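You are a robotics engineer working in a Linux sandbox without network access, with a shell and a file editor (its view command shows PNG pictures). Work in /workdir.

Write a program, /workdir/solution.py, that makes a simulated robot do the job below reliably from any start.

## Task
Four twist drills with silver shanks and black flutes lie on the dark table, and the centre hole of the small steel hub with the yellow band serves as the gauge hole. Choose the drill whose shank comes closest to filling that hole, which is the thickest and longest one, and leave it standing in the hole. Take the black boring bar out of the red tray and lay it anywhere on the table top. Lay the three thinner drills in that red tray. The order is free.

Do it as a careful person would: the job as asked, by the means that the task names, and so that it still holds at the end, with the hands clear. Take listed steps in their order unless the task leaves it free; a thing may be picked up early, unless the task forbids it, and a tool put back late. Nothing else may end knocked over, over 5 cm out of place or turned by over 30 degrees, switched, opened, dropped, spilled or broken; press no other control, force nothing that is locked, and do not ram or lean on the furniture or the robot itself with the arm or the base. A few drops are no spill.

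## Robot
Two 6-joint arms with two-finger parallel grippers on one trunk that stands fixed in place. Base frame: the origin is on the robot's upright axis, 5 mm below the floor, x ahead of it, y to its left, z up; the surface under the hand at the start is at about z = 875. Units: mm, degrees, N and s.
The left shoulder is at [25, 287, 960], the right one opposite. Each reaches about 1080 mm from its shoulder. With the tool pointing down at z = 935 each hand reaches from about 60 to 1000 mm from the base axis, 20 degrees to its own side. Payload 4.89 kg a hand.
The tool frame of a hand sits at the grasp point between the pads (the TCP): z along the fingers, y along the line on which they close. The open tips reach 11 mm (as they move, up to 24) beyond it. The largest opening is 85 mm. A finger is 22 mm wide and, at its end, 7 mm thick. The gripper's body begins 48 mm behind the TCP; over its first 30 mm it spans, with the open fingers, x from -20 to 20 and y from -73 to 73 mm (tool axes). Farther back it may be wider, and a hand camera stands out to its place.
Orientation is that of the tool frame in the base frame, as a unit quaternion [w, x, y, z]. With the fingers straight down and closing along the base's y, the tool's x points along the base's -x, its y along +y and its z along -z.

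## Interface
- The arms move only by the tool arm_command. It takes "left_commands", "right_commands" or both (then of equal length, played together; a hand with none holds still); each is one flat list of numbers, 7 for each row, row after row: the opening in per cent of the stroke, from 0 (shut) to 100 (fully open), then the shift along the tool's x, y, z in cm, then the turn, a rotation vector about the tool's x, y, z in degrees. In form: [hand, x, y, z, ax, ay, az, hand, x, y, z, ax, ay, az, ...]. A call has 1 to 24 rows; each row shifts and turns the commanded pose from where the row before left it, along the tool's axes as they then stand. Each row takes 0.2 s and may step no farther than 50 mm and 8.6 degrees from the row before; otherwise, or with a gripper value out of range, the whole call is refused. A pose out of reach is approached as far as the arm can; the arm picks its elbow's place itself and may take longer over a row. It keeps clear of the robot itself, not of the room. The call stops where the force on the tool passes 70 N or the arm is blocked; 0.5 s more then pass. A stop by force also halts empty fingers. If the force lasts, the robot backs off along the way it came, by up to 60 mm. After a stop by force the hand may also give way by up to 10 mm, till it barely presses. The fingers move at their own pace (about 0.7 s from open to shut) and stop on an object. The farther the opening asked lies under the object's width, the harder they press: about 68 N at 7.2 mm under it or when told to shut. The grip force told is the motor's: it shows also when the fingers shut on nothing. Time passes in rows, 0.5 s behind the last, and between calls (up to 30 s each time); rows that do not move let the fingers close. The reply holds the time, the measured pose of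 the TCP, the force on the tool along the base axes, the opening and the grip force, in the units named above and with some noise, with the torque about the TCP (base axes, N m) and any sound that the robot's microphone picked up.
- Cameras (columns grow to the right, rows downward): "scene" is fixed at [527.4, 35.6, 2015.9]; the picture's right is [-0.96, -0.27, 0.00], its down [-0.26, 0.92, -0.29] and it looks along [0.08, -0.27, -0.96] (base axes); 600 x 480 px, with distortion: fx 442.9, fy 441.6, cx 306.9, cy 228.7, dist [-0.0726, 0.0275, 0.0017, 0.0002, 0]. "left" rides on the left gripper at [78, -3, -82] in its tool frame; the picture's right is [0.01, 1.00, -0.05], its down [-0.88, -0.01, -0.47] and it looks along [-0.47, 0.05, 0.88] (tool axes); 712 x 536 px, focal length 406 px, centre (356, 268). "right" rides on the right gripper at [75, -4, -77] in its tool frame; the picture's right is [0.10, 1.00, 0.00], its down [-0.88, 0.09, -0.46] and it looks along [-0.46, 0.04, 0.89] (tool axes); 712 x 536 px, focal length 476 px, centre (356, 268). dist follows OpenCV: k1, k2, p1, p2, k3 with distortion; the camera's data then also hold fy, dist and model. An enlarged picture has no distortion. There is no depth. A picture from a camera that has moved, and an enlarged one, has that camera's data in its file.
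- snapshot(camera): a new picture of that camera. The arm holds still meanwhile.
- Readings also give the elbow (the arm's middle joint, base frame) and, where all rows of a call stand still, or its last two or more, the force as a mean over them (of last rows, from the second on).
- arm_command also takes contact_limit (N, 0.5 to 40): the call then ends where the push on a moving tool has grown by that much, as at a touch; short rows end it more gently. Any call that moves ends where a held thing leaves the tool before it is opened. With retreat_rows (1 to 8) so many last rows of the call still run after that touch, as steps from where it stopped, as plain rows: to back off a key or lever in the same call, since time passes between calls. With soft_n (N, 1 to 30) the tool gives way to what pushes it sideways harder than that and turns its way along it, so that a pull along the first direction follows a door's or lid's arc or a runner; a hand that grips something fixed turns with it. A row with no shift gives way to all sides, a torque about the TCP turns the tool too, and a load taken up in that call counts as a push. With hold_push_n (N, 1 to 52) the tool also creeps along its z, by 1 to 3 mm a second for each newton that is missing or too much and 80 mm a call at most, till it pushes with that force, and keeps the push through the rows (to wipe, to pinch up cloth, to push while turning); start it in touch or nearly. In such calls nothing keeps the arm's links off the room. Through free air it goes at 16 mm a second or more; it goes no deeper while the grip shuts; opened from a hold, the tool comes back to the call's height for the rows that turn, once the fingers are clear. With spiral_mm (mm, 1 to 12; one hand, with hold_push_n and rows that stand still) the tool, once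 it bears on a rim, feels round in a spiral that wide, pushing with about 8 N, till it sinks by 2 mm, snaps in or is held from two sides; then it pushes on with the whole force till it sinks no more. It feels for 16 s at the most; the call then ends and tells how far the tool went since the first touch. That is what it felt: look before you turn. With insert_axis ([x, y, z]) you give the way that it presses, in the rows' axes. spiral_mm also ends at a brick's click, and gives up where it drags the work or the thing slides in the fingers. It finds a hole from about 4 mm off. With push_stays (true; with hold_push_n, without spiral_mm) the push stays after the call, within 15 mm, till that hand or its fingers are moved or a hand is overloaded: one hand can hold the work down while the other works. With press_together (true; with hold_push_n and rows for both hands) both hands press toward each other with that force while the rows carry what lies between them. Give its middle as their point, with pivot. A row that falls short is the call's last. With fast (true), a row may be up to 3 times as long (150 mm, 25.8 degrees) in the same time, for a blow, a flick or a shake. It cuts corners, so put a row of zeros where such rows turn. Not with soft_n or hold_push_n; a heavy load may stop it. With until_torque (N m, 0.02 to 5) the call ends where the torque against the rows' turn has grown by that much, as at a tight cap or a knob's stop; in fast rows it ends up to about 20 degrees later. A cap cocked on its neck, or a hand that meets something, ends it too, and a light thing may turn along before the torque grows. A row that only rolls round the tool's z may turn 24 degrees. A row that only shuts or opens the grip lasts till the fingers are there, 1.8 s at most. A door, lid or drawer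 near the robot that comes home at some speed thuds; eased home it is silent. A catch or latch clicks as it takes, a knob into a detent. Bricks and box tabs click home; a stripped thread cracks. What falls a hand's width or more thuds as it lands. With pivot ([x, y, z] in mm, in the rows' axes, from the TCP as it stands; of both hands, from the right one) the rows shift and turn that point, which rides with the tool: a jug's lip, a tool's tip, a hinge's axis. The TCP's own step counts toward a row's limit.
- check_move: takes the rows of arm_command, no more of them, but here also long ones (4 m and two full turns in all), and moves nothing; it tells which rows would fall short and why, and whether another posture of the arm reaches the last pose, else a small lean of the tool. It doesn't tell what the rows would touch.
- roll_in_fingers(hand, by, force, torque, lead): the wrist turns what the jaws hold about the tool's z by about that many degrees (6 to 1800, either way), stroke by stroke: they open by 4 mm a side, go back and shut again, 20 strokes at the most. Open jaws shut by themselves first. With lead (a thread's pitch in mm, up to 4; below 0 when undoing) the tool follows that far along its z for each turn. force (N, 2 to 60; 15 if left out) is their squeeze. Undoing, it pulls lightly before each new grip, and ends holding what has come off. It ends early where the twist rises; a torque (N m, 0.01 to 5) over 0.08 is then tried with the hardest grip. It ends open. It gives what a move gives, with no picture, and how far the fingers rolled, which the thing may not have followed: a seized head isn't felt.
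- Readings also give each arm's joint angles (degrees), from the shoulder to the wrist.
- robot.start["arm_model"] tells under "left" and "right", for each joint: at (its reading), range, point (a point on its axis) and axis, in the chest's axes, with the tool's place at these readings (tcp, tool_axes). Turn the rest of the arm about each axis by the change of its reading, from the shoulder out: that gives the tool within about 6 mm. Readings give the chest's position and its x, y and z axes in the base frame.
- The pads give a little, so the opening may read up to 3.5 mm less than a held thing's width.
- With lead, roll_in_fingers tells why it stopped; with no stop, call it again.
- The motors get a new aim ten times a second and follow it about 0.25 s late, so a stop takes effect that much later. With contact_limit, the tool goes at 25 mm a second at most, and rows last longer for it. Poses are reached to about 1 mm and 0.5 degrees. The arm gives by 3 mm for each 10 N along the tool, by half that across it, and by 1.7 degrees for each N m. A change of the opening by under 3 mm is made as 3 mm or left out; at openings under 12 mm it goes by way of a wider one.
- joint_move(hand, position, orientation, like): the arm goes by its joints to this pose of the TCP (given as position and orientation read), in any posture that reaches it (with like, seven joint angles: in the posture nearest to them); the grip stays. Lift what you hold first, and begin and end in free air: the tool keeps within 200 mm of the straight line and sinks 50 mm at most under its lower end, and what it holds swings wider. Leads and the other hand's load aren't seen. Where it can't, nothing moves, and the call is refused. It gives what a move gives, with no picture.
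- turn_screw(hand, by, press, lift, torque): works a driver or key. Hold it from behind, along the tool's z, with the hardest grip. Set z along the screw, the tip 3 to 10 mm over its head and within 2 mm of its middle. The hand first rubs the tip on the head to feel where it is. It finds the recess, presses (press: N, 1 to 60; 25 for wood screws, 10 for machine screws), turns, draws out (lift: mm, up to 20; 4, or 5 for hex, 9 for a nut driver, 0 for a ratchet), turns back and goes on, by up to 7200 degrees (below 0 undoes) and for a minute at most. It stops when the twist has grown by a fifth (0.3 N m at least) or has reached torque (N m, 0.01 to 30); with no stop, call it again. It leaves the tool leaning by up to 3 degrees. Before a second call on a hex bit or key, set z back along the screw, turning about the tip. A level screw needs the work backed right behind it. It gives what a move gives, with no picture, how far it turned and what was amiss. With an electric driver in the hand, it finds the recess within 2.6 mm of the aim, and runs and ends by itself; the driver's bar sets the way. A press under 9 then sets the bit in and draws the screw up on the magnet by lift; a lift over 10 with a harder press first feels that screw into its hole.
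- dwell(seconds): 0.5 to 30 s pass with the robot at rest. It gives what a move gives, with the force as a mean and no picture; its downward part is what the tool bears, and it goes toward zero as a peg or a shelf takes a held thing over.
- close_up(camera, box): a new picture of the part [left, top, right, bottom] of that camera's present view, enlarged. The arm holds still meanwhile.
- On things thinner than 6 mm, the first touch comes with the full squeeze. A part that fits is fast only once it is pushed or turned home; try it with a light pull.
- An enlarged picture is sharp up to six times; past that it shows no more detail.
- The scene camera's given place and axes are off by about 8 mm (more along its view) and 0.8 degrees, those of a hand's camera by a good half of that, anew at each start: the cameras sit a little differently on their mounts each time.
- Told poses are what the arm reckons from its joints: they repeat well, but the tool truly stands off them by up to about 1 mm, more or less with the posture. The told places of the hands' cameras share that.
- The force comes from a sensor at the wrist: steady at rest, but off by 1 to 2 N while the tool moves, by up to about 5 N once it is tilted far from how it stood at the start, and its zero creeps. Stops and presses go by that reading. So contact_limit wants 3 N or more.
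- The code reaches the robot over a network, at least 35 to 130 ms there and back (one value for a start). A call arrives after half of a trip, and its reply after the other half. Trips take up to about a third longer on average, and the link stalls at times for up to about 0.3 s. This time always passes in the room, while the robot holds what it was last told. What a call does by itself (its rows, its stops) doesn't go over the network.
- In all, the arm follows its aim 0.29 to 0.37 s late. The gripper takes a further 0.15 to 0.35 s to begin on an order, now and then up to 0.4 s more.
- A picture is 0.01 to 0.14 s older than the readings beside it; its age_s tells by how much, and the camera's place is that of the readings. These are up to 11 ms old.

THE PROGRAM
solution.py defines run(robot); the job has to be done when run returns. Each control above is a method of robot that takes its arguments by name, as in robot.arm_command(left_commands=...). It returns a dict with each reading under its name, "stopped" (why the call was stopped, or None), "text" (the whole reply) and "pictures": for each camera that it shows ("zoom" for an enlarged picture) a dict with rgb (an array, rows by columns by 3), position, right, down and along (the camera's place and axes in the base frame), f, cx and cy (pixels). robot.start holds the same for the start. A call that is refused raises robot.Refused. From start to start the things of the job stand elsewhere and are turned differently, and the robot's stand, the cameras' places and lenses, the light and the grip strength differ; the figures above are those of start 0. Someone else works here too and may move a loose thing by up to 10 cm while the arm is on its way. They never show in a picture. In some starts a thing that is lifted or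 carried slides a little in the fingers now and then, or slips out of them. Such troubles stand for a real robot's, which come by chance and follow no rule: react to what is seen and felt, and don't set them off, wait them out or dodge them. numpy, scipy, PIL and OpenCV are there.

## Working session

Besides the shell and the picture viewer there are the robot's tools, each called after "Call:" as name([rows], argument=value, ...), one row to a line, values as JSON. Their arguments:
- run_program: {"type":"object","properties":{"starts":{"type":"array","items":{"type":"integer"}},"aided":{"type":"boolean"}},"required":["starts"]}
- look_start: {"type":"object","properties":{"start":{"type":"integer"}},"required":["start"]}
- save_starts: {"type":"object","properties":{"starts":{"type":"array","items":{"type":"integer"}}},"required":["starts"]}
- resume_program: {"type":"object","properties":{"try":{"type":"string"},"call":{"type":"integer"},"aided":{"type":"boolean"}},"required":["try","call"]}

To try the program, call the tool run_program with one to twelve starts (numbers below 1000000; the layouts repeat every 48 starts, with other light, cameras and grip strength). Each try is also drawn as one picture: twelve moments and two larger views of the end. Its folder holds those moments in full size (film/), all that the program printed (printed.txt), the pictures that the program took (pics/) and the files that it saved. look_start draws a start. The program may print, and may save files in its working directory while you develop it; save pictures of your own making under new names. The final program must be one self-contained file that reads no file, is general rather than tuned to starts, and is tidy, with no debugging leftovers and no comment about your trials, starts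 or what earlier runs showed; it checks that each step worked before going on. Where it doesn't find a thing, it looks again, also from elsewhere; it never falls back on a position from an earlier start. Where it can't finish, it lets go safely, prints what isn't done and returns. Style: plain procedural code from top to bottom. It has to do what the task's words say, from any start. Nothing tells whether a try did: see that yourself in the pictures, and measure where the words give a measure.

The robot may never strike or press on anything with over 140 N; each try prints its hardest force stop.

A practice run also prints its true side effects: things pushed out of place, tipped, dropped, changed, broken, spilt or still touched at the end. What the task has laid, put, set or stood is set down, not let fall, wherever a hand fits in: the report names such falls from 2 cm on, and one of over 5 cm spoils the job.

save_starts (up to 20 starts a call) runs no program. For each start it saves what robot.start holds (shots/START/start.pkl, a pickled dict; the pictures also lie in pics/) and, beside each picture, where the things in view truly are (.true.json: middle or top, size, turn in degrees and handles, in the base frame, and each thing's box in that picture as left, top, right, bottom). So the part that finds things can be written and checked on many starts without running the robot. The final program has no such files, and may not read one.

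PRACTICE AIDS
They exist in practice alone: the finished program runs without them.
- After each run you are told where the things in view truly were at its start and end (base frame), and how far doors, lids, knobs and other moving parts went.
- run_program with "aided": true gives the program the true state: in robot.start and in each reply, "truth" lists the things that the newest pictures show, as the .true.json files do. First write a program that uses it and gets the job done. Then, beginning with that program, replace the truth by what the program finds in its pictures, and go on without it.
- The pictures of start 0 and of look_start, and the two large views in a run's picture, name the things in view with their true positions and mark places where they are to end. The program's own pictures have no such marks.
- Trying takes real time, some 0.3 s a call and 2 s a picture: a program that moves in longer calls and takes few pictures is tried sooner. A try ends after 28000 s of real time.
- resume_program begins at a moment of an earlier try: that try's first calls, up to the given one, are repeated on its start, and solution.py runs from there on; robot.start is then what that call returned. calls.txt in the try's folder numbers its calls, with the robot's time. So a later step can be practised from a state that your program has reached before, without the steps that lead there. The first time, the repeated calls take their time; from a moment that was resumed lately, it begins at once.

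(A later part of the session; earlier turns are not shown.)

```bash
cd /workdir/dev && cat parts/60_grasp.py parts/70_handle.py; cat devtail.py build.sh lg.sh
```

```text
# ---------------------------------------------------------------- choosing grips and places
# A grip is (offset of the pinch along the rod, turn of the hand against the rod, tilt of the hand, skew).
# A skew grip swings the rod into line with the pads as they shut. A spot is (x, y, floor, heading).

APPROACH = 55.0  # the straight stretch before a grasp or a setting down
TIP_GAP = 0.8    # between the finger tips and the surface under a rod
SPRING_BACK = 0.3  # by which the tool is pressed in at a touch
HOVER = 36.0     # of the shank's end over the hub


def ready_opening(name, skew=0.0):
    angle = np.radians(abs(skew))
    return RODS[name][1] / np.cos(angle) + 2 * PAD_HALF * np.tan(angle) + 19.0


def release_opening(name):
    return RODS[name][1] + 13.0


def grasp_poses(name, centre, heading, grip):
    """Tool poses that hold a lying rod, with the pads' lowest corners just clear of the surface."""
    offset, turn, tilt, skew = np.moveaxis(grip, -1, 0)
    axes = tool_axes(heading + turn + skew, tilt)
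    height = RODS[name][1] / 2 - TIP_GAP
    sine, cosine = np.abs(np.sin(np.radians(tilt))), np.cos(np.radians(tilt))
    x = np.maximum(0.0, PAD_HALF - height / np.maximum(2 * sine, 1e-6))
    z = tip_reach(RODS[name][1]) - (height - (PAD_HALF - x) * sine) / cosine
    pinch = np.stack([np.sign(tilt) * x, 0.0 * x, z], axis=-1)
    return centre + offset[..., None] * level(heading) - np.einsum("...ij,...j->...i", axes, pinch), axes


def backed_off(tcp, axes):
    return tcp + 6.0 * UP - APPROACH * axes[..., 2]


def in_hand(name, grip):
    """A rod as a load: its place in the tool frame."""
    tcp, axes = grasp_poses(name, np.zeros(3), 0.0, grip * (1, 1, 1, 0))
    return {"name": name, "grip": grip * (1, 1, 1, 0), "centre": -tcp @ axes, "axis": axes[0]}


def lying_at(name, spots):
    return {"centre": spots[..., :3] + RODS[name][1] / 2 * UP, "axis": level(spots[..., 3])}


def laying_poses(load, spots):
    return grasp_poses(load["name"], lying_at(load["name"], spots)["centre"], spots[..., 3], load["grip"])


def standing_poses(load, foot, heading):
    """Tool poses that hold a drill upright, with its shank's end at a point."""
    x, y, z = load["axis"]
    axes = tool_axes(heading, np.degrees(np.arctan2(-x, -z)), np.degrees(np.arcsin(y)))
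    return foot - axes @ rod_ends(load["name"], load)[0], axes


def stretch_room(job, hand, near, far, axes, opening, load=None, ignore=None):
    """The least clearance on straight stretches of the TCP, each with its own fixed axes."""
    room = np.full(len(near), 1e3)
    spin = inverse(job, hand, near, axes)[:, 5]
    for share in np.linspace(0.0, 1.0, 4):
        live = room > 0.0
        if live.any():
            joints = inverse(job, hand, (near + share * (far - near))[live], axes[live])
            joints[np.abs(joints[:, 5] - spin[live]) > 90.0] = np.nan
            room[live] = np.minimum(room[live], clearance(job, hand, joints, opening, load, True, ignore))
    return room


def tightness(room):
    """The cost of having little room."""
    return np.where(room > 2.5, np.maximum(16.0 - room, 0.0) ** 2 / 45.0, np.inf)


def way_cost(job, hand, tcp, axes, start):
    return np.nan_to_num(norm((inverse(job, hand, tcp, axes) - start) * JOINT_LEVERS)) / 900.0


def grip_choices(name):
    """All grips of a rod, and what each costs for being awkward."""
    length = RODS[name][0]
    if name == BAR:
        offsets, liked = length * np.array([-0.15, 0.06, 0.25]), 0.06 * length
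    elif name == GAUGE:
        offsets, liked = (-64.0, -30.0, 12.0, 30.0, 58.0), 12.0
    else:
        offsets, liked = (9.0 - length / 2, -0.22 * length, 0.05 * length, 0.24 * length, length / 2 - 12.0), -0.2 * length
    grips = np.column_stack(combinations(offsets, (0, 180), (-60, -50, -40, -30, -15, 0, 15, 30, 40),
                                         (-50, -25, -12, 0, 12, 25, 50)))
    return grips, abs(grips[:, 0] - liked) / 50.0 + (grips[:, 2] / 45.0) ** 2 + abs(grips[:, 3]) / 12.0


def grip_options(job, hand, name, rod, grips, costs):
    """The grips by which a hand can take a lying rod, as (cost, hand, grip, posture)."""
    tcp, axes = grasp_poses(name, rod["centre"], heading_of(rod["axis"]), grips)
    costs = costs + way_cost(job, hand, tcp, axes, joints_now(job, hand))
    for skew in np.unique(abs(grips[:, 3])):
        some = abs(grips[:, 3]) == skew
        costs[some] += tightness(stretch_room(job, hand, tcp[some], backed_off(tcp, axes)[some], axes[some],
                                              ready_opening(name, skew), ignore=name))
    postures = inverse(job, hand, backed_off(tcp, axes), axes)
    return [(costs[k], hand, grips[k], postures[k]) for k in np.flatnonzero(np.isfinite(costs))]


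def spot_options(job, hand, load, floor, start):
    """Spots in the tray or on the table (floor 0) at which a hand can lay its load, and their costs; best first."""
    name = load["name"]
    if floor:
        headings = (np.array([[0], [180]]) + (-40, -20, 0, 20, 40)).ravel()
        spots = np.column_stack(combinations(np.arange(-125, 126, 25), np.arange(-40, 31, 14), [floor], headings))
    else:
        spots = np.column_stack(combinations(np.arange(-150, 301, 45), np.arange(-410, -119, 40), [floor],
                                             np.arange(0, 360, 30)))
    lying = lying_at(name, spots)
    points = lying["centre"] + np.linspace(-0.5, 0.5, 9)[:, None, None] * RODS[name][0] * lying["axis"]
    apart = things_distance(job, points, name).min(axis=0)
    if floor:
        inside = np.min(TRAY_HALF - abs(points[..., :2]), axis=(0, 2))
        costs = np.maximum(30.0 - apart, 0.0) / 15.0 + np.maximum(28.0 - inside, 0.0) / 10.0
        kept = (apart > 14.0) & (inside > 16.0)
    else:
        wished = 200.0 if name == BAR else 70.0
        inside = table_margin(points).min(axis=0)
        costs = np.maximum(1.0 - apart / wished, 0.0) * 4.0 + np.maximum(70.0 - inside, 0.0) / 25.0
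        kept = (apart > 30.0) & (inside > 35.0)
    tcp, axes = laying_poses(load, spots[kept])
    room = stretch_room(job, hand, tcp, tcp + APPROACH * UP, axes, release_opening(name), load, name)
    costs = costs[kept] + tightness(room) + way_cost(job, hand, tcp, axes, start)
    order = np.argsort(costs)[:np.isfinite(costs).sum()]
    return spots[kept][order], costs[order]


def standing_options(job, hand, load, start):
    """Headings from which a hand can stand its drill in the hub, and their costs; best first."""
    headings = np.arange(-180.0, 180.0, 15.0)
    tcp, axes = standing_poses(load, job["hub"] + BORE_FLOOR * UP, headings)
    room = np.minimum(stretch_room(job, hand, tcp + (HUB_TOP + HOVER) * UP, tcp + 56.0 * UP, axes, 40.0, load, GAUGE),
                      stretch_room(job, hand, tcp, backed_off(tcp, axes), axes, STROKE, ignore=GAUGE))
    costs = tightness(room - 5.0) + way_cost(job, hand, tcp, axes, start)
    order = np.argsort(costs)[:np.isfinite(costs).sum()]
    return headings[order], costs[order]


def stands_up(grips):
    """Which grips hold the thick drill by its flutes, with the fingers pointing towards the shank."""
    offset, turn, tilt, skew = np.moveaxis(grips, -1, 0)
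    return (offset > 0) & (offset < 40) & (turn == 0) & (tilt <= -30) & (skew == 0)


def goal_cost(job, name, option):
    """What it costs to take a rod straight to where it belongs by a grip."""
    cost, hand, grip, posture = option
    if name != GAUGE:
        costs = spot_options(job, hand, in_hand(name, grip), 0.0 if name == BAR else TRAY_FLOOR, posture)[1]
    elif stands_up(grip):
        costs = standing_options(job, hand, in_hand(name, grip), posture)[1] + ((grip[2] + 90.0) / 40.0) ** 2
    else:
        costs = []
    return cost + min(costs, default=np.inf)


def cheapest(options, count):
    return sorted(options, key=lambda option: option[0])[:count]


def stopover(job, hand, load, start):
    """A spot on the table from which a held rod can go on to where it belongs by another grip, or None."""
    name = load["name"]
    grips, costs = grip_choices(name)
    plain = stands_up(grips) if name == GAUGE else costs < 0.7
    for spot in spot_options(job, hand, load, 0.0, start)[0][:60]:
        options = [option for either in HANDS
                   for option in grip_options(job, either, name, lying_at(name, spot), grips[plain], costs[plain])]
        if any(goal_cost(job, name, option) < 7.0 for option in cheapest(options, 3)):
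            return spot
    return None


def plan_move(job, name):
    """How to move a rod next: (hand, grip, whether it goes straight to where it belongs), or None."""
    job = with_arms_parked(job)
    grips, costs = grip_choices(name)
    costs = costs + job["rng"].uniform(0.0, min(job["misses"][name], 3), len(costs))
    options = [option for hand in HANDS
               for option in cheapest(grip_options(job, hand, name, job["rods"][name], grips, costs), 60)]
    tried = [option for option in options if stands_up(option[2])] if name == GAUGE else [
        option for hand in HANDS for option in cheapest([option for option in options if option[1] == hand], 6)]
    total, straight = min([(goal_cost(job, name, option), option) for option in tried] + [(np.inf, None)],
                          key=lambda pair: pair[0])
    for cost, hand, grip, posture in cheapest(options, 6):
        if total > max(cost + 6.0, 9.0) and stopover(job, hand, in_hand(name, grip), posture) is not None:
            return hand, grip, False
    return (straight[1], straight[2], True) if np.isfinite(total) else None


# ---------------------------------------------------------------- handling the rods

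def lower_to_touch(job, hand, tcp, axes):
    """Go to a pose and feel on downwards; gives how far above the pose the tool met something, or None."""
    if not (glide(job, hand, tcp + 4.0 * UP, axes, step=5.0, contact_limit=8.0)
            or glide(job, hand, tcp - 8.0 * UP, axes, step=1.0, contact_limit=5.0)):
        return None
    note(job, "touch", tool_pose(job, hand)[0][2] - tcp[2])  #DEV
    return tool_pose(job, hand)[0][2] - tcp[2]


def withdraw(job, hand, tcp, axes):
    """Go straight back to a pose in free air, also if a rod slips out on the way."""
    if glide(job, hand, tcp, axes, step=10.0) and not holds_load(job, hand):
        glide(job, hand, tcp, axes, step=10.0)


def has_moved(before, after):
    return norm(after["centre"] - before["centre"]) > 12.0 or after["axis"] @ before["axis"] < 0.99


def note_hub(job, shots):
    """Bring the hub's place up to date if the pictures show it; tells whether they do."""
    hub = find_hub(job, shots)
    if hub is not None:
        job["hub"] = hub
    return hub is not None


def approach(job, hand, name, grip):
    """Bring the open fingers near a rod; tells whether it still lies there, with room to take it."""
    rod, opening = job["rods"][name], ready_opening(name, grip[3])
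    tcp, axes = grasp_poses(name, rod["centre"], heading_of(rod["axis"]), grip)
    job["opening"][hand] = opening
    if not travel(job, hand, inverse(job, hand, backed_off(tcp, axes), axes)[0]):
        return False
    shots = [shoot(job, hand)]
    note_hub(job, shots)
    check_rod(job, shots, name)
    if name not in job["rods"] or has_moved(rod, job["rods"][name]):
        return False
    return stretch_room(job, hand, tcp[None], backed_off(tcp, axes)[None], axes[None], opening, ignore=name)[0] > 0.0


def shut_on(job, hand, name, rod, grip):
    """Shut the fingers; tells whether their width is that of the rod meant. A mistaken drill is renamed."""
    width = set_fingers(job, hand, 0.0)
    note(job, "width", name, grip, width)  #DEV
    felt = min(DRILLS, key=lambda drill: abs(FLUTE_SPREAD * RODS[drill][1] - 0.8 - width))
    if name == BAR or not 5.0 < width < 18.0:
        return name == BAR and 13.0 < width < 23.0
    mistaken = (felt == GAUGE) != (name == GAUGE)
    if mistaken and grip[3] == 0.0:
        job["rods"][felt] = rod
    return not mistaken


def pick_up(job, hand, name, grip):
    """Feel for the surface beside a rod that the hand has approached, grip the rod and draw it clear."""
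    rod, opening = job["rods"].pop(name), job["opening"][hand]
    tcp, axes = grasp_poses(name, rod["centre"], heading_of(rod["axis"]), grip)
    growth = (tip_reach(RODS[name][1]) - tip_reach(opening)) * -axes[2, 2]
    touch = None
    if not glide(job, hand, tcp + 6.0 * UP - 25.0 * axes[:, 2], axes, step=5.0, contact_limit=8.0):
        touch = lower_to_touch(job, hand, tcp - (TIP_GAP + growth) * UP, axes)
    if touch is not None and touch < 3.5:
        tcp = tcp + touch * UP
        glide(job, hand, tcp, axes)
        if shut_on(job, hand, name, rod, grip):
            load = job["load"][hand] = in_hand(name, grip)
            true_tcp, true_axes = tool_pose(job, hand)
            load["centre"] = (tcp + axes @ load["centre"] - true_tcp) @ true_axes * (1, 0, 1)
            load["axis"] = unit(axes @ load["axis"] @ true_axes * (1, 0, 1))
            glide(job, hand, tcp + 6.0 * UP, axes, step=3.0)
        else:
            set_fingers(job, hand, opening)
    withdraw(job, hand, backed_off(tcp, axes), axes)
    return holds_load(job, hand)


def holds_load(job, hand):
    """Whether the hand has a rod, going by the fingers' width; a load that has slipped out is struck off."""
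    load = job["load"][hand]
    if load is not None and job["reading"][hand + "_gripper_width"] < 0.4 * RODS[load["name"]][1]:
        print(f"The {load['name']} has slipped out of the fingers.")
        job["load"][hand] = None
    return job["load"][hand] is not None


def carry(job, hand, tcp, axes):
    return travel(job, hand, inverse(job, hand, tcp, axes)[0]) & holds_load(job, hand)


def lay_down(job, hand, spots):
    """Lay the held rod at the first of the spots that proves free, and look whether it lies there."""
    load = job["load"][hand]
    name, allowed = load["name"], 6.0
    for spot in spots:
        tcp, axes = laying_poses(load, spot)
        note(job, "lay", name, spot)  #DEV
        if not (holds_load(job, hand) and carry(job, hand, tcp + APPROACH * UP, axes)):
            continue
        shoot(job, hand)  #DEV
        touch = lower_to_touch(job, hand, tcp, axes)
        if touch is not None and touch > 3.0:  # a rod that hangs askew is pressed level
            glide(job, hand, tcp, axes, step=1.5, contact_limit=12.0)
            touch = tool_pose(job, hand)[0][2] - tcp[2]
        if touch is not None and touch < allowed and holds_load(job, hand):
            set_fingers(job, hand, release_opening(name))
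            job["load"][hand], job["rods"][name] = None, lying_at(name, spot)
        withdraw(job, hand, tcp + APPROACH * UP, axes)
        if name in job["rods"]:
            check_rod(job, [shoot(job, hand)], name)
            return name in job["rods"]
        allowed = 18.0  # an early touch at two spots means that the rod has slid in the fingers
    return False


def sink_into_bore(job, hand, load, heading):
    """Lower the shank on to the bore, feel round for it if it lands on the rim; tells whether it is home."""
    tcp, axes = standing_poses(load, job["hub"] + BORE_FLOOR * UP, heading)
    depth = HUB_TOP - BORE_FLOOR
    if not glide(job, hand, tcp + (depth + 12.0) * UP, axes, step=4.0, contact_limit=5.0):
        if not glide(job, hand, tcp + (depth - 6.0) * UP, axes, step=1.5, contact_limit=5.0):
            lower_to_touch(job, hand, tcp, axes)
    for spiral in (5.0, 10.0):
        if tool_pose(job, hand)[0][2] - tcp[2] > depth / 2 and holds_load(job, hand):
            shoot(job, hand)  #DEV
            send(job, hand, np.zeros((2, 6)), hold_push_n=8.0, spiral_mm=spiral, insert_axis=(-axes[2]).tolist())
    sunk = tool_pose(job, hand)[0][2] - tcp[2] < depth / 2
    return sunk and holds_load(job, hand) and stands_in_hub(job, shoot(job, hand))


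def stand_in_hub(job, hand):
    """Stand the held drill in the hub, let go and look whether it stands."""
    load, known = job["load"][hand], job["hub"]
    for heading in standing_options(job, hand, load, joints_now(job, hand))[0][:7:3]:
        hover, axes = standing_poses(load, known + (HUB_TOP + HOVER) * UP, heading)
        if holds_load(job, hand) and carry(job, hand, hover, axes):
            break
    else:
        return False
    glide(job, hand, hover - HOVER / 2 * UP, axes, step=5.0, contact_limit=5.0)
    job["hub"] = find_hub(job, [shoot(job, hand)])
    note(job, "hub", known, job["hub"], heading, load["grip"])  #DEV
    if job["hub"] is not None and norm(job["hub"] - known) < 8.0:
        job["hub"] = (job["hub"] + known) / 2
        if sink_into_bore(job, hand, load, heading):
            set_fingers(job, hand, 50.0)
            job["load"][hand] = None
            withdraw(job, hand, backed_off(*tool_pose(job, hand)) - 25.0 * level(heading), axes)
            if stands_in_hub(job, shoot(job, hand)):
                job["rods"][GAUGE] = {"centre": job["hub"] + (BORE_FLOOR + RODS[GAUGE][0] / 2) * UP, "axis": UP}
            return GAUGE in job["rods"]
    withdraw(job, hand, np.append(tool_pose(job, hand)[0][:2], hover[2]), axes)
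    return False


def move_rod(job, name):
    """Take a rod to where it belongs, or to a stopover on the table; tells whether that worked."""
    plan = plan_move(job, name)
    note(job, "plan", name, plan)  #DEV
    if plan is None:
        return False
    hand, grip, straight = plan
    job["hand"] = hand
    if not (park(job, other_hand(hand)) and approach(job, hand, name, grip) and pick_up(job, hand, name, grip)):
        return False
    load, posture = job["load"][hand], joints_now(job, hand)
    if not straight:
        spot = stopover(with_arms_parked(job), hand, load, posture)
        return spot is not None and lay_down(job, hand, [spot])
    if name == GAUGE:
        return stand_in_hub(job, hand)
    return lay_down(job, hand, spot_options(job, hand, load, 0.0 if name == BAR else TRAY_FLOOR, posture)[0][:12:4])


def put_aside(job):
    """Lay whatever the hands still hold on a free part of the table."""
    for hand in HANDS:
        if holds_load(job, hand):
            lay_down(job, hand, spot_options(job, hand, job["load"][hand], 0.0, joints_now(job, hand))[0][:50:10])


# ---------------------------------------------------------------- the job

def is_done(job, name):
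    rod = job["rods"].get(name)
    if rod is None:
        return False
    return rod["axis"][2] > 0.9 if name == GAUGE else floor_under(rod) == (0.0 if name == BAR else TRAY_FLOOR)


def work(job):
    """Move the rods one by one, the bar first and the thick drill last, looking again after any mishap."""
    for _ in range(30):
        waiting = [name for name in (BAR,) + DRILLS if not is_done(job, name) and job["misses"][name] < 5]
        if not waiting:
            return
        name = min(waiting, key=lambda name: (name == GAUGE, job["misses"][name] // 2))
        if missing_rods(job) or job["hub"] is None:
            search(job)
        if is_done(job, name):
            continue
        known = name in job["rods"] and (name != GAUGE or job["hub"] is not None)
        if not (known and move_rod(job, name)):
            job["misses"][name] += 1
            put_aside(job)


def new_job(robot):
    start = robot.start
    job = {"robot": robot, "reading": start, "rng": np.random.default_rng(0),
           "arms": {hand: arm_measures(start, hand) for hand in HANDS},
           "opening": dict.fromkeys(HANDS, STROKE), "load": dict.fromkeys(HANDS), "hand": HANDS[-1],
           "mount": {camera: np.zeros(6) for camera in HANDS + ("scene",)}, "eye": {},
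           "origin": np.zeros(3), "yaw": 0.0, "doubt": 25.0,
           "castings": [], "hub": None, "rods": {}, "misses": dict.fromkeys(RODS, 0)}
    for hand in HANDS:
        tcp, axes = tool_pose(job, hand)
        picture = start["pictures"][hand]
        job["eye"][hand] = (picture["position"] - tcp) @ axes, picture["along"] @ axes
    return job


def run(robot):
    job = new_job(robot)
    dev_start(job)  #DEV
    try:
        if find_cell(job):
            work(job)
    except robot.Refused as refusal:
        print(f"A call was refused: {refusal}")
    put_aside(job)
    for hand in HANDS:
        park(job, hand)
    undone = [name for name in RODS if not is_done(job, name)]
    print("Not in its place: " + ", ".join(undone) if undone else "The job is done.")
    dev_end(job)  #DEV


DEVLOG = {}
def note(job, *a):
    with np.printoptions(precision=2, suppress=True, linewidth=250), open('log.txt', 'a') as f:
        fm = lambda r: f"{r['centre'].round(1)}h{heading_of(r['axis']):.0f}s{r.get('score', 0):.2f}"
        a = [fm(x) if isinstance(x, dict) and 'centre' in x else {k[:4]: fm(v) for k, v in x.items()} if isinstance(x, dict) and set(x) & set(RODS) else round(x, 2) if isinstance(x, float) else x for x in a]
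        print(f"[{DEVLOG.get('n')}] {job['reading']['t']:.1f}", *a, file=f)
def dev_start(job):
    import time, types
    robot = job['robot']; DEVLOG.update(n=0, shots=[], t0=time.time())
    def wrap(name):
        def call(**k):
            DEVLOG['n'] += 1
            r = getattr(robot, name)(**k)
            if name == 'arm_command':
                h = 'left' if 'left_commands' in k else 'right'; j = dict(job, reading=r)
                snd = [l for l in r['text'].split('\n') if 'sound' in l.lower() or 'heard' in l.lower()]
                note(j, '   ', h, len(k[h + '_commands']) // 7, {a: b for a, b in k.items() if 'comm' not in a} or '', tool_pose(j, h)[0], 'F', r[h + '_ft_force'], 'w', r[h + '_gripper_width'], r['stopped'] or '', snd or '')
            if 'truth' in r and name in ('snapshot', 'close_up'): DEVLOG['truth'] = r['truth']
            return r
        return call
    job['robot'] = types.SimpleNamespace(start=robot.start, Refused=robot.Refused, **{n: wrap(n) for n in ('arm_command', 'snapshot', 'close_up', 'dwell')})
_shoot = shoot
def shoot(job, hand, box=None):
    import pickle, copy
    s = _shoot(job, hand, box)
    T = DEVLOG.pop('truth', None)
    pickle.dump((copy.deepcopy({k: ({a: b for a, b in v.items() if a != 'pictures'} if k == 'reading' else v) for k, v in job.items() if k not in ('robot', 'fit', 'dbg')}),
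                 dict(s, rgb=cv2.imencode('.png', s['rgb'])[1]), T), open(f"s{DEVLOG['n']:03d}.pkl", 'wb'))
    if isinstance(T, dict): T = T['things']
    out = []
    for t in T or []:
        if 'centre' in t and 'size' in t and job['doubt'] == 0 and job['rods'] and t['name'][:3] != 'job':
            key = f"{t['name'][:4]}{t['size'][0]:.0f}" + (str(int(to_cell(job, t['centre'])[0] > 500)) if t['name'][:4] == 'carr' else ''); val = (t['centre'], t['yaw'], t['tilt'])
            if DEVLOG.get(key) != val: out.append(f"{key}{to_cell(job, t['centre']).round()}y{wrapped(t['yaw'] - job['yaw']):.0f}t{t['tilt']}")
            DEVLOG[key] = val
            L = job['load'][hand]
            if L is not None and t['name'][:4] in ('bori', 'twis') and abs(t['size'][0] - RODS[L['name']][0]) < 9:
                tcp, axes = tool_pose(job, hand); out.append(f"INHAND{(to_cell(job, t['centre']) - tcp - axes @ L['centre']).round(1)} h{t['foot_top_z'][1] - t['foot_top_z'][0]}")
    note(job, 'shot', hand, *out)
    return s
def dev_end(job):
    import time
    print('t', round(job['reading']['t']), 'real', round(time.time() - DEVLOG['t0']), list(job['misses'].values()))
#!/bin/bash
cd /workdir/dev
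{ cat parts/*.py; printf '\n\ndef note(*a): pass\n'; } > sol.py
if [ "$1" = final ]; then cat parts/*.py | grep -v '#DEV' > ../solution.py; else cat parts/*.py devtail.py "$@" > ../solution.py; fi
#!/bin/bash
# lg.sh RUN FROM TO : compact log
awk -v a=${2:-0} -v b=${3:-9999} '/^\[[0-9]/{n=substr($1,2)+0} n>=a && n<=b' /workdir/runs/$1/log.txt | sed 's/; the commanded pose.*//; s/stopped in row/@/; s/: the force on the tool changed by as much as was asked/ touch/; s/([a-z]* hand)//; s/array//g; s/np.float32//g; s/contact_limit/cl/; s/  */ /g' | cut -c1-${W:-200}
```

```bash
cd /workdir/dev && ./build.sh && python3 -c "import ast;ast.parse(open('/workdir/solution.py').read())" && ls /workdir/runs | tail -5; df -h /workdir | tail -1; nproc
```

```text
008_start42
008_start46
009_start0
009_start1
010_start1
/dev/vda        252G  2.4G   79G   3% /
2
```

Call:
run_program(starts=[2,3,4,5], aided=true)

```text
start 2: the program ran to its end; ended at 269 s after 132 calls; force stops 0; side effects: none; picture: runs/011_start2/film.png
truly, at the start (base frame, mm): boring bar middle [693.0, 244.0, 968.0], turned -46.0 degrees; bay 7 table top [757.0, -190.0, 874.0], turned -134.0 degrees; twist drill middle [513.0, 124.0, 879.0], turned -165.0 degrees; red tool tray top [751.0, 189.0, 959.0], turned -44.0 degrees; twist drill middle [649.0, 203.0, 878.0], turned -137.0 degrees; twist drill middle [652.0, 129.0, 877.0], turned -124.0 degrees; twist drill middle [736.0, -17.0, 881.0], turned -103.0 degrees; hub bore top [506.0, -122.0, 884.0], turned 11.0 degrees; leak master hub middle [506.0, -122.0, 896.0], turned -11.0 degrees; red tool tray middle [751.0, 189.0, 969.0], turned -44.0 degrees; job card middle [735.0, 316.0, 1424.0], turned -44.0 degrees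; carrier casting middle [853.0, -130.0, 893.0], turned -94.0 degrees
truly, at the end (base frame, mm): boring bar middle [674.0, -305.0, 884.0], turned -44.0 degrees; bay 7 table top [757.0, -190.0, 874.0], turned -134.0 degrees; twist drill middle [697.0, 242.0, 964.0], turned 176.0 degrees; red tool tray top [751.0, 189.0, 959.0], turned -43.0 degrees; twist drill middle [783.0, 156.0, 963.0], turned 177.0 degrees; twist drill middle [731.0, 208.0, 962.0], turned 176.0 degrees; twist drill middle [506.0, -120.0, 958.0], turned -18.0 degrees; hub bore top [506.0, -121.0, 884.0], turned 11.0 degrees
The job is done.
t 269 real 392 [0, 0, 0, 0, 0]

start 3: the program ran to its end; ended at 440 s after 204 calls; force stops 0; side effects: none; picture: runs/011_start3/film.png
truly, at the start (base frame, mm): boring bar middle [817.0, 209.0, 961.0], turned -41.0 degrees; bay 7 table top [918.0, -217.0, 867.0], turned -129.0 degrees; twist drill middle [658.0, 62.0, 872.0], turned 88.0 degrees; red tool tray top [879.0, 159.0, 952.0], turned -39.0 degrees; twist drill middle [727.0, 132.0, 871.0], turned 153.0 degrees; twist drill middle [882.0, -11.0, 870.0], turned 103.0 degrees; twist drill middle [869.0, -172.0, 874.0], turned 115.0 degrees; hub bore top [728.0, -204.0, 877.0], turned 50.0 degrees; leak master hub middle [728.0, -204.0, 889.0], turned 28.0 degrees; job card middle [852.0, 285.0, 1417.0], turned -39.0 degrees; red tool tray middle [879.0, 159.0, 962.0], turned -39.0 degrees
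truly, at the end (base frame, mm): boring bar middle [650.0, -87.0, 876.0], turned -9.0 degrees; bay 7 table top [918.0, -217.0, 867.0], turned -129.0 degrees; twist drill middle [792.0, 212.0, 957.0], turned 1.0 degrees; red tool tray top [879.0, 159.0, 952.0], turned -39.0 degrees; twist drill middle [842.0, 187.0, 956.0], turned 172.0 degrees; twist drill middle [792.0, 250.0, 955.0], turned -19.0 degrees; twist drill middle [727.0, -204.0, 951.0], turned 113.0 degrees; hub bore top [728.0, -204.0, 877.0], turned 50.0 degrees
The right arm was stopped on its way: stopped in row 4 (right hand): the held thing left the tool; the commanded pose is now the measured one
The thin drill has slipped out of the fingers.
The right arm was stopped on its way: stopped in row 12 (right hand): the held thing left the tool; the commanded pose is now the measured one
The thin drill has slipped out of the fingers.
The left arm was stopped on its way: stopped in row 12 (left hand): the arm was blocked (forearm on something outside); the commanded pose is now the measured one
The job is done.
t 440 real 606 [2, 0, 0, 1, 0]

start 4: the program ran to its end; ended at 443 s after 215 calls; force stops 0; side effects: none; picture: runs/011_start4/film.png
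truly, at the start (base frame, mm): boring bar middle [729.0, 123.0, 955.0], turned -54.0 degrees; bay 7 table top [731.0, -315.0, 861.0], turned -142.0 degrees; twist drill middle [494.0, -14.0, 866.0], turned -81.0 degrees; red tool tray top [778.0, 60.0, 946.0], turned -52.0 degrees; twist drill middle [647.0, 50.0, 865.0], turned 64.0 degrees; twist drill middle [642.0, -22.0, 864.0], turned -127.0 degrees; twist drill middle [654.0, -109.0, 868.0], turned -148.0 degrees; hub bore top [703.0, -174.0, 871.0], turned 6.0 degrees; leak master hub middle [703.0, -174.0, 883.0], turned -17.0 degrees; job card middle [780.0, 189.0, 1411.0], turned -52.0 degrees; carrier casting middle [788.0, -355.0, 882.0], turned -64.0 degrees; red tool tray middle [778.0, 60.0, 956.0], turned -52.0 degrees
truly, at the end (base frame, mm): boring bar middle [496.0, -245.0, 870.0], turned -52.0 degrees; bay 7 table top [731.0, -315.0, 861.0], turned -142.0 degrees; twist drill middle [716.0, 140.0, 951.0], turned -12.0 degrees; red tool tray top [778.0, 60.0, 946.0], turned -52.0 degrees; twist drill middle [791.0, 42.0, 950.0], turned -12.0 degrees; twist drill middle [748.0, 100.0, 949.0], turned 169.0 degrees; twist drill middle [702.0, -175.0, 945.0], turned 179.0 degrees; hub bore top [703.0, -174.0, 871.0], turned 6.0 degrees
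truly, parts that move: mill 6 main switch turns from 0 (shut) to 90 (open) degrees: 90 at the start, 90 to 90 on the way, 90 at the end
Not in its place: thick drill
t 443 real 612 [0, 0, 0, 5, 0]

start 5: the program ran to its end; ended at 363 s after 174 calls; force stops 0; side effects: none; picture: runs/011_start5/film.png
truly, at the start (base frame, mm): boring bar middle [738.0, 154.0, 965.0], turned -48.0 degrees; bay 7 table top [786.0, -282.0, 871.0], turned -136.0 degrees; twist drill middle [430.0, 7.0, 876.0], turned 45.0 degrees; red tool tray top [794.0, 97.0, 956.0], turned -46.0 degrees; twist drill middle [653.0, 79.0, 876.0], turned 119.0 degrees; twist drill middle [605.0, -45.0, 875.0], turned 13.0 degrees; twist drill middle [547.0, -171.0, 878.0], turned -91.0 degrees; hub bore top [707.0, -227.0, 881.0], turned -130.0 degrees; red tool tray middle [794.0, 97.0, 966.0], turned -46.0 degrees; leak master hub middle [707.0, -227.0, 893.0], turned -152.0 degrees; job card middle [782.0, 225.0, 1421.0], turned -46.0 degrees; carrier casting middle [809.0, -372.0, 892.0], turned -39.0 degrees
truly, at the end (base frame, mm): boring bar middle [811.0, -112.0, 880.0], turned -15.0 degrees; bay 7 table top [786.0, -282.0, 871.0], turned -136.0 degrees; twist drill middle [819.0, 53.0, 961.0], turned 173.0 degrees; red tool tray top [794.0, 97.0, 956.0], turned -46.0 degrees; twist drill middle [725.0, 114.0, 961.0], turned -26.0 degrees; twist drill middle [758.0, 134.0, 960.0], turned -6.0 degrees; twist drill middle [706.0, -228.0, 955.0], turned -157.0 degrees; hub bore top [707.0, -227.0, 881.0], turned -130.0 degrees
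The third drill has slipped out of the fingers.
The right arm was stopped on its way: stopped in row 7 (right hand): the held thing left the tool; the commanded pose is now the measured one
The third drill has slipped out of the fingers.
The job is done.
t 363 real 509 [0, 0, 2, 0, 0]
```

```bash
cd /workdir/dev && W=230 ./lg.sh 011_start4 | grep -n "thick" | head; W=230 ./lg.sh 011_start4 | grep -E "standing|hub|INHAND" | head -40
```

```text
28:[25] 45.5 seek ('thin drill', 'second drill', 'third drill', 'thick drill') 0.0 [[0.77 0.87 0.85 0.5 ]
33:[25] 45.5 seek ('thick drill',) 85.0 [[0.19]
52:[37] 81.9 seek ('thick drill',) 0.0 [[0.86]
148:[102] 212.8 plan thick drill ('left', ([ 12., 0., -50., 0.]), True)
152:[105] 220.6 check thick drill [ 43.8 -271.2 7.4]h-94s0.55 [ 56. -201. 7.4]h-95s0.86
153:[105] 220.6 plan thick drill ('left', ([ 12., 0., -30., 0.]), True)
156:[107] 223.6 check thick drill [ 42.9 -270.1 7.4]h-95s0.97 [ 43.8 -271.2 7.4]h-94s0.55
163:[112] 232.5 width thick drill [ 12. 0. -30. 0.] 16.6
172:[119] 248.1 lay thick drill [ 30. -250. 0. 270.]
182:[127] 265.1 check thick drill [ 31. -251. 7.4]h-90s0.88 [ 30. -250. 7.4]h-90s0.00
[48] 107.4 shot left bori192[ 66. -411. 65.]y1t0 INHAND[-10.1 -0.4 -0.2] h20.0
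[64] 138.9 shot left twis100[-51. 2. 145.]y-139t1 INHAND[-0.7 -0.2 0.2] h8.0
[81] 172.9 shot left twis112[ 23. -1. 145.]y41t0 INHAND[-2.6 -3.1 0.1] h9.0
[97] 204.2 shot left twis124[-101. 0. 146.]y40t0 INHAND[-1.2 -1.2 0.2] h12.0
[118] 246.9 shot left twis148[ 136. -202. 138.]y-37t90 INHAND[ 0.3 -0.1 1. ] h148.0
[118] 246.9 hub [ 137. -201.5 0. ] None 60.0 [ 12. 0. -30. 0.]
[122] 256.5 shot left twis148[ 31. -252. 63.]y-90t1 INHAND[ 0.5 -1.5 -0.3] h16.0
[154] 323.3 shot left twis148[ 137. -202. 138.]y154t90 INHAND[ 0.2 -0.2 1.2] h148.0
[154] 323.3 hub [ 137. -202. 0.] [ 136. -204.5 0. ] 60.0 [ 12. 0. -40. 0.]
[159] 332.3 shot left twis148[ 137. -204. 85.]y151t90 INHAND[-0. -0.5 1.6] h148.0
[159] 332.3 standing 3.2484255 59.0
[162] 336.4 standing 1.9373546 76.0
```

```bash
cd /workdir/dev && W=230 ./lg.sh 011_start3 | grep -E -B6 -A3 "left the tool|blocked" | head -80
```

```text
[50] 115.3 width thin drill [-22. 180. -40. 0.] 8.4
[51] 116.6 right 3 [ 130.22 -151.09 33.21] F [1.2, -0.8, -1.9] w 8.4 
[52] 118.6 right 6 [ 157.8 -172.96 75.01] F [-0.1, -0.2, -1.5] w 8.4 
[52] 118.6 lay thin drill [50. 2. 85. 40.]
[53] 123.4 right 20 [ 124.83 -189.69 124.61] F [0.4, -0.9, -1.6] w 8.4 
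[54] 128.1 right 20 [ 74.84 -113.92 166.31] F [0.3, -1.4, -0.9] w 8.4 
[55] 129.7 right 20 [ 62.04 -101.1 181.41] F [0.4, -1.4, -0.8] w 0.0 @ 4 : the held thing left the tool
[55] 129.7 lay thin drill [-50. 2. 85. 40.]
[55] 129.7 lay thin drill [-25. 16. 85. 40.]
[56] 135.0 right 23 [ -83.26 -325.09 246.11] F [-0.5, -0.5, 0.1] w 0.0 
--
[75] 171.2 right 1 [ 96.31 -73.49 24.91] F [0.7, -1.0, -2.1] w 56.3 
[76] 173.1 right 2 [ 96.15 -72.98 27.11] F [0.4, -1.4, 0.9] w 8.4 
[76] 173.1 width thin drill [ 38. 0. -50. -50.] 8.4
[77] 174.3 right 2 [ 94.95 -73.55 28.71] F [0.3, -1.3, -3.0] w 8.4 
[78] 176.2 right 6 [ 109.96 -113.52 67.31] F [0.7, -0.7, -2.1] w 8.4 
[78] 176.2 lay thin drill [-25. 2. 85. 200.]
[79] 179.3 right 24 [ 110.94 -237.37 185.71] F [1.1, -1.0, -2.1] w 0.0 @ 12 : the held thing left the tool
[79] 179.3 lay thin drill [ 0. 16. 85. 220.]
[79] 179.3 lay thin drill [ 25. -12. 85. 200.]
[80] 183.7 right 18 [-132.42 -308.55 245.61] F [0.4, 0.3, 0.3] w 0.0 
--
[117] 258.4 left 2 [ -97.56 -234.4 25.31] F [0.1, 0.1, 0.7] w 12.5 
[117] 258.4 width third drill [-27.28 0. 0. 0. ] 12.5
[118] 259.7 left 3 [ -97.28 -233.15 30.91] F [0.4, 0.0, -0.3] w 12.5 
[119] 261.7 left 6 [ -97.75 -233.53 86.71] F [0.4, 0.0, -0.5] w 12.5 
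[119] 261.7 lay third drill [-100. 2. 85. 40.]
[120] 265.1 left 13 [-115.26 -161.9 150.01] F [0.2, 0.2, -0.1] w 12.5 
[121] 267.9 left 12 [-120.17 -30.57 165.31] F [-0.1, 0.1, -0.5] w 12.5 @ 12 : the arm was blocked (forearm on something outside)
[121] 267.9 lay third drill [-100. -12. 85. 40.]
[122] 269.6 left 5 [-121.68 -29.48 164.81] F [-0.2, 0.3, 0.0] w 12.5 
[123] 269.6 shot left twis124[-103. -13. 146.]y41t0 INHAND[-3.1 -1.7 0.5] h11.0
```

```bash
cd /workdir/dev && W=230 ./lg.sh 011_start3 20 125 | grep -vE "^\[[0-9]+\] [0-9.]+ (left|right) [0-9]+ (\{|\[).* w [0-9.]+ *$" | head -90
```

```text
[21] 38.6 shot left
[23] 41.2 shot left
[25] 45.8 shot left
[25] 45.8 seek ('boring bar',) 85.0 [[0.68]
 [0.21]]
[25] 45.8 seek ('thin drill', 'second drill', 'third drill', 'thick drill') 0.0 [[0.86 0.9 0.68 0.42]
 [0.69 0.87 0.81 0.45]
 [0.56 0.65 0.74 0.89]
 [0.86 0.69 0.54 0.38]
 [0.19 0.22 0.2 0.23]]
[25] 45.8 stock [([ 399., -347., 0.])] [ 107.5 -379. 0. ] {'bori': '[-79. 2. 94.6]h180s0.68', 'seco': '[-102.8 -118.2 4.4]h-166s0.90', 'thir': '[-112.8 -213.6 5.4]h128s0.81', 'thic': '[ 197.6 -265.9 7.4]h155s0.89', 'thin': '[ 107.
[25] 45.8 plan boring bar ('left', ([ 11.52, 180. , 15. , 12. ]), True)
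[28] 69.5 shot left bori195[-81. -0. 95.]y-2t0 twis124[-113. -214. 6.]y127t0 twis112[-103. -116. 5.]y-168t0 twis100[ 107. -132. 4.]y142t0 twis148[ 198. -265. 8.]y154t0 red 414[-1. -1. 96.]y-0t0
[28] 69.5 check boring bar [-68. 3. 94.6]h-179s0.57 [-79. 2. 94.6]h180s0.68
[31] 76.5 left 13 {'cl': 5.0} [-84.25 1.69 109.21] F [0.0, 0.1, 0.4] w 43.2 @ 10 touch
[31] 76.5 touch -0.07
[33] 79.1 width boring bar [ 11.52 180. 15. 12. ] 19.7
[35] 82.2 lay boring bar [ -15. -330. 0. 210.]
[37] 86.8 shot left bori195[ -23. -335. 65.]y31t0 INHAND[-10.4 -5.7 -0. ] h20.0 leak70[ 107. -378. 23.]y67t0 carr1880[ 403. -345. 22.]y-26t0
[39] 91.5 left 13 {'cl': 5.0} [ -29.56 -338.01 29.61] F [0.0, -0.6, -2.5] w 19.1 @ 6 touch
[39] 91.5 touch 2.44
[42] 95.0 shot left bori195[ -26. -336. 10.]y30t0
[42] 95.0 check boring bar [ -14.1 -329.5 9.6]h-151s0.65 [ -15. -330. 9.6]h-150s0.00
[42] 95.0 plan thin drill ('right', ([-22., 180., -40., 0.]), True)
[45] 106.2 shot right
[45] 106.2 check thin drill [ 107. -131.9 3.5]h141s0.66 [ 107.6 -131.1 3.5]h143s0.86
[48] 112.6 right 12 {'cl': 5.0} [ 130.24 -150.94 25.91] F [0.1, -0.9, -0.4] w 26.1 @ 9 touch
[48] 112.6 touch 0.45
[50] 115.3 width thin drill [-22. 180. -40. 0.] 8.4
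[52] 118.6 lay thin drill [50. 2. 85. 40.]
[55] 129.7 right 20 [ 62.04 -101.1 181.41] F [0.4, -1.4, -0.8] w 0.0 @ 4 : the held thing left the tool
[55] 129.7 lay thin drill [-50. 2. 85. 40.]
[55] 129.7 lay thin drill [-25. 16. 85. 40.]
[58] 137.0 shot right twis100[ 58. -50. 4.]y-20t120
[60] 140.2 shot right
[62] 144.3 shot right
[64] 147.1 shot right
[66] 149.7 shot right
[68] 153.1 shot right
[68] 153.1 check second drill [-103. -117.2 4.4]h-166s0.96 [-102.8 -118.2 4.4]h-166s0.90
[68] 153.1 check third drill [-112.2 -214.4 5.4]h127s0.79 [-112.8 -213.6 5.4]h128s0.81
[68] 153.1 check thick drill [ 197.6 -265.9 7.4]h156s0.82 [ 197.6 -265.9 7.4]h155s0.89
[68] 153.1 check boring bar [ -23.8 -334.8 9.6]h-151s0.70 [ -14.1 -329.5 9.6]h-151s0.65
[68] 153.1 seek ('thin drill',) 0.0 [[0.92]
 [0.22]]
[68] 153.1 stock [([ 402., -347., 0.])] [ 108. -379. 0.] {'seco': '[-103. -117.2 4.4]h-166s0.96', 'thir': '[-112.2 -214.4 5.4]h127s0.79', 'thic': '[ 197.6 -265.9 7.4]h156s0.82', 'bori': '[ -23.8 -334.8 9.6]h-151s0.70', 'thin': '[ 
[68] 153.1 plan thin drill ('right', ([ 38., 0., -50., -50.]), True)
[71] 163.6 shot right
[71] 163.6 check thin drill [ 56.6 -49.3 3.5]h-21s0.92 [ 58.4 -50.1 3.5]h-23s0.92
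[74] 170.3 right 13 {'cl': 5.0} [ 95.57 -73.7 21.51] F [0.9, -1.8, -1.0] w 56.3 @ 9 touch
[74] 170.3 touch 0.3
[76] 173.1 width thin drill [ 38. 0. -50. -50.] 8.4
[78] 176.2 lay thin drill [-25. 2. 85. 200.]
[79] 179.3 right 24 [ 110.94 -237.37 185.71] F [1.1, -1.0, -2.1] w 0.0 @ 12 : the held thing left the tool
[79] 179.3 lay thin drill [ 0. 16. 85. 220.]
[79] 179.3 lay thin drill [ 25. -12. 85. 200.]
[82] 185.8 shot right twis100[ 101. -157. 4.]y-51t0
[84] 188.4 shot right
[86] 192.5 shot right
[88] 195.5 shot right
[90] 198.3 shot right
[92] 202.6 shot right
[92] 202.6 check second drill [-103. -117.2 4.4]h-167s0.96 [-103. -117.2 4.4]h-166s0.96
[92] 202.6 check third drill [-112.8 -213.6 5.4]h127s0.84 [-112.2 -214.4 5.4]h127s0.79
[92] 202.6 check thick drill [ 197.6 -265.9 7.4]h155s0.82 [ 197.6 -265.9 7.4]h156s0.82
[92] 202.6 check boring bar [ -23.8 -334.8 9.6]h-151s0.71 [ -23.8 -334.8 9.6]h-151s0.70
[92] 202.6 seek ('thin drill',) 0.0 [[0.8 ]
 [0.19]]
[92] 202.6 stock [([ 396., -344., 0.])] [ 108. -378.5 0. ] {'seco': '[-103. -117.2 4.4]h-167s0.96', 'thir': '[-112.8 -213.6 5.4]h127s0.84', 'thic': '[ 197.6 -265.9 7.4]h155s0.82', 'bori': '[ -23.8 -334.8 9.6]h-151s0.71', 'thin': '
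[92] 202.6 plan second drill ('right', ([ 26.88, 0. , -40. , 12. ]), True)
[94] 210.7 shot right
[94] 210.7 check second drill [-102.3 -116. 4.4]h-168s1.08 [-103. -117.2 4.4]h-167s0.96
[97] 217.2 right 13 {'cl': 5.0} [-136.38 -125.02 25.41] F [0.3, -1.2, 0.4] w 32.5 @ 9 touch
[97] 217.2 touch 0.35
[99] 219.9 width second drill [ 26.88 0. -40. 12. ] 11.6
[101] 223.0 lay second drill [-50. 2. 85. 220.]
[103] 227.6 shot right twis112[-49. -2. 144.]y-149t1 INHAND[ 2.6 -3.3 -0.9] h9.0
[105] 233.1 right 13 {'cl': 5.0} [-76.12 -20.36 112.41] F [0.8, -0.9, -0.2] w 11.3 @ 9 touch
[105] 233.1 touch 0.78
[108] 236.6 shot right twis112[-47. -2. 90.]y-149t0
[108] 236.6 check second drill [-45.3 -0.5 89.4]h-149s0.78 [-50. 2. 89.4]h-140s0.00
[108] 236.6 plan third drill ('left', ([-27.28, 0. , 0. , 0. ]), True)
[112] 249.6 shot left
[112] 249.6 check third drill [-114. -212. 5.4]h127s0.76 [-112.8 -213.6 5.4]h127s0.84
[115] 255.9 left 13 {'cl': 5.0} [ -97.72 -233.24 23.81] F [0.5, -0.2, 1.6] w 29.3 @ 9 touch
[115] 255.9 touch 0.08
[117] 258.4 width third drill [-27.28 0. 0. 0. ] 12.5
[119] 261.7 lay third drill [-100. 2. 85. 40.]
[121] 267.9 left 12 [-120.17 -30.57 165.31] F [-0.1, 0.1, -0.5] w 12.5 @ 12 : the arm was blocked (forearm on something outside)
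[121] 267.9 lay third drill [-100. -12. 85. 40.]
```

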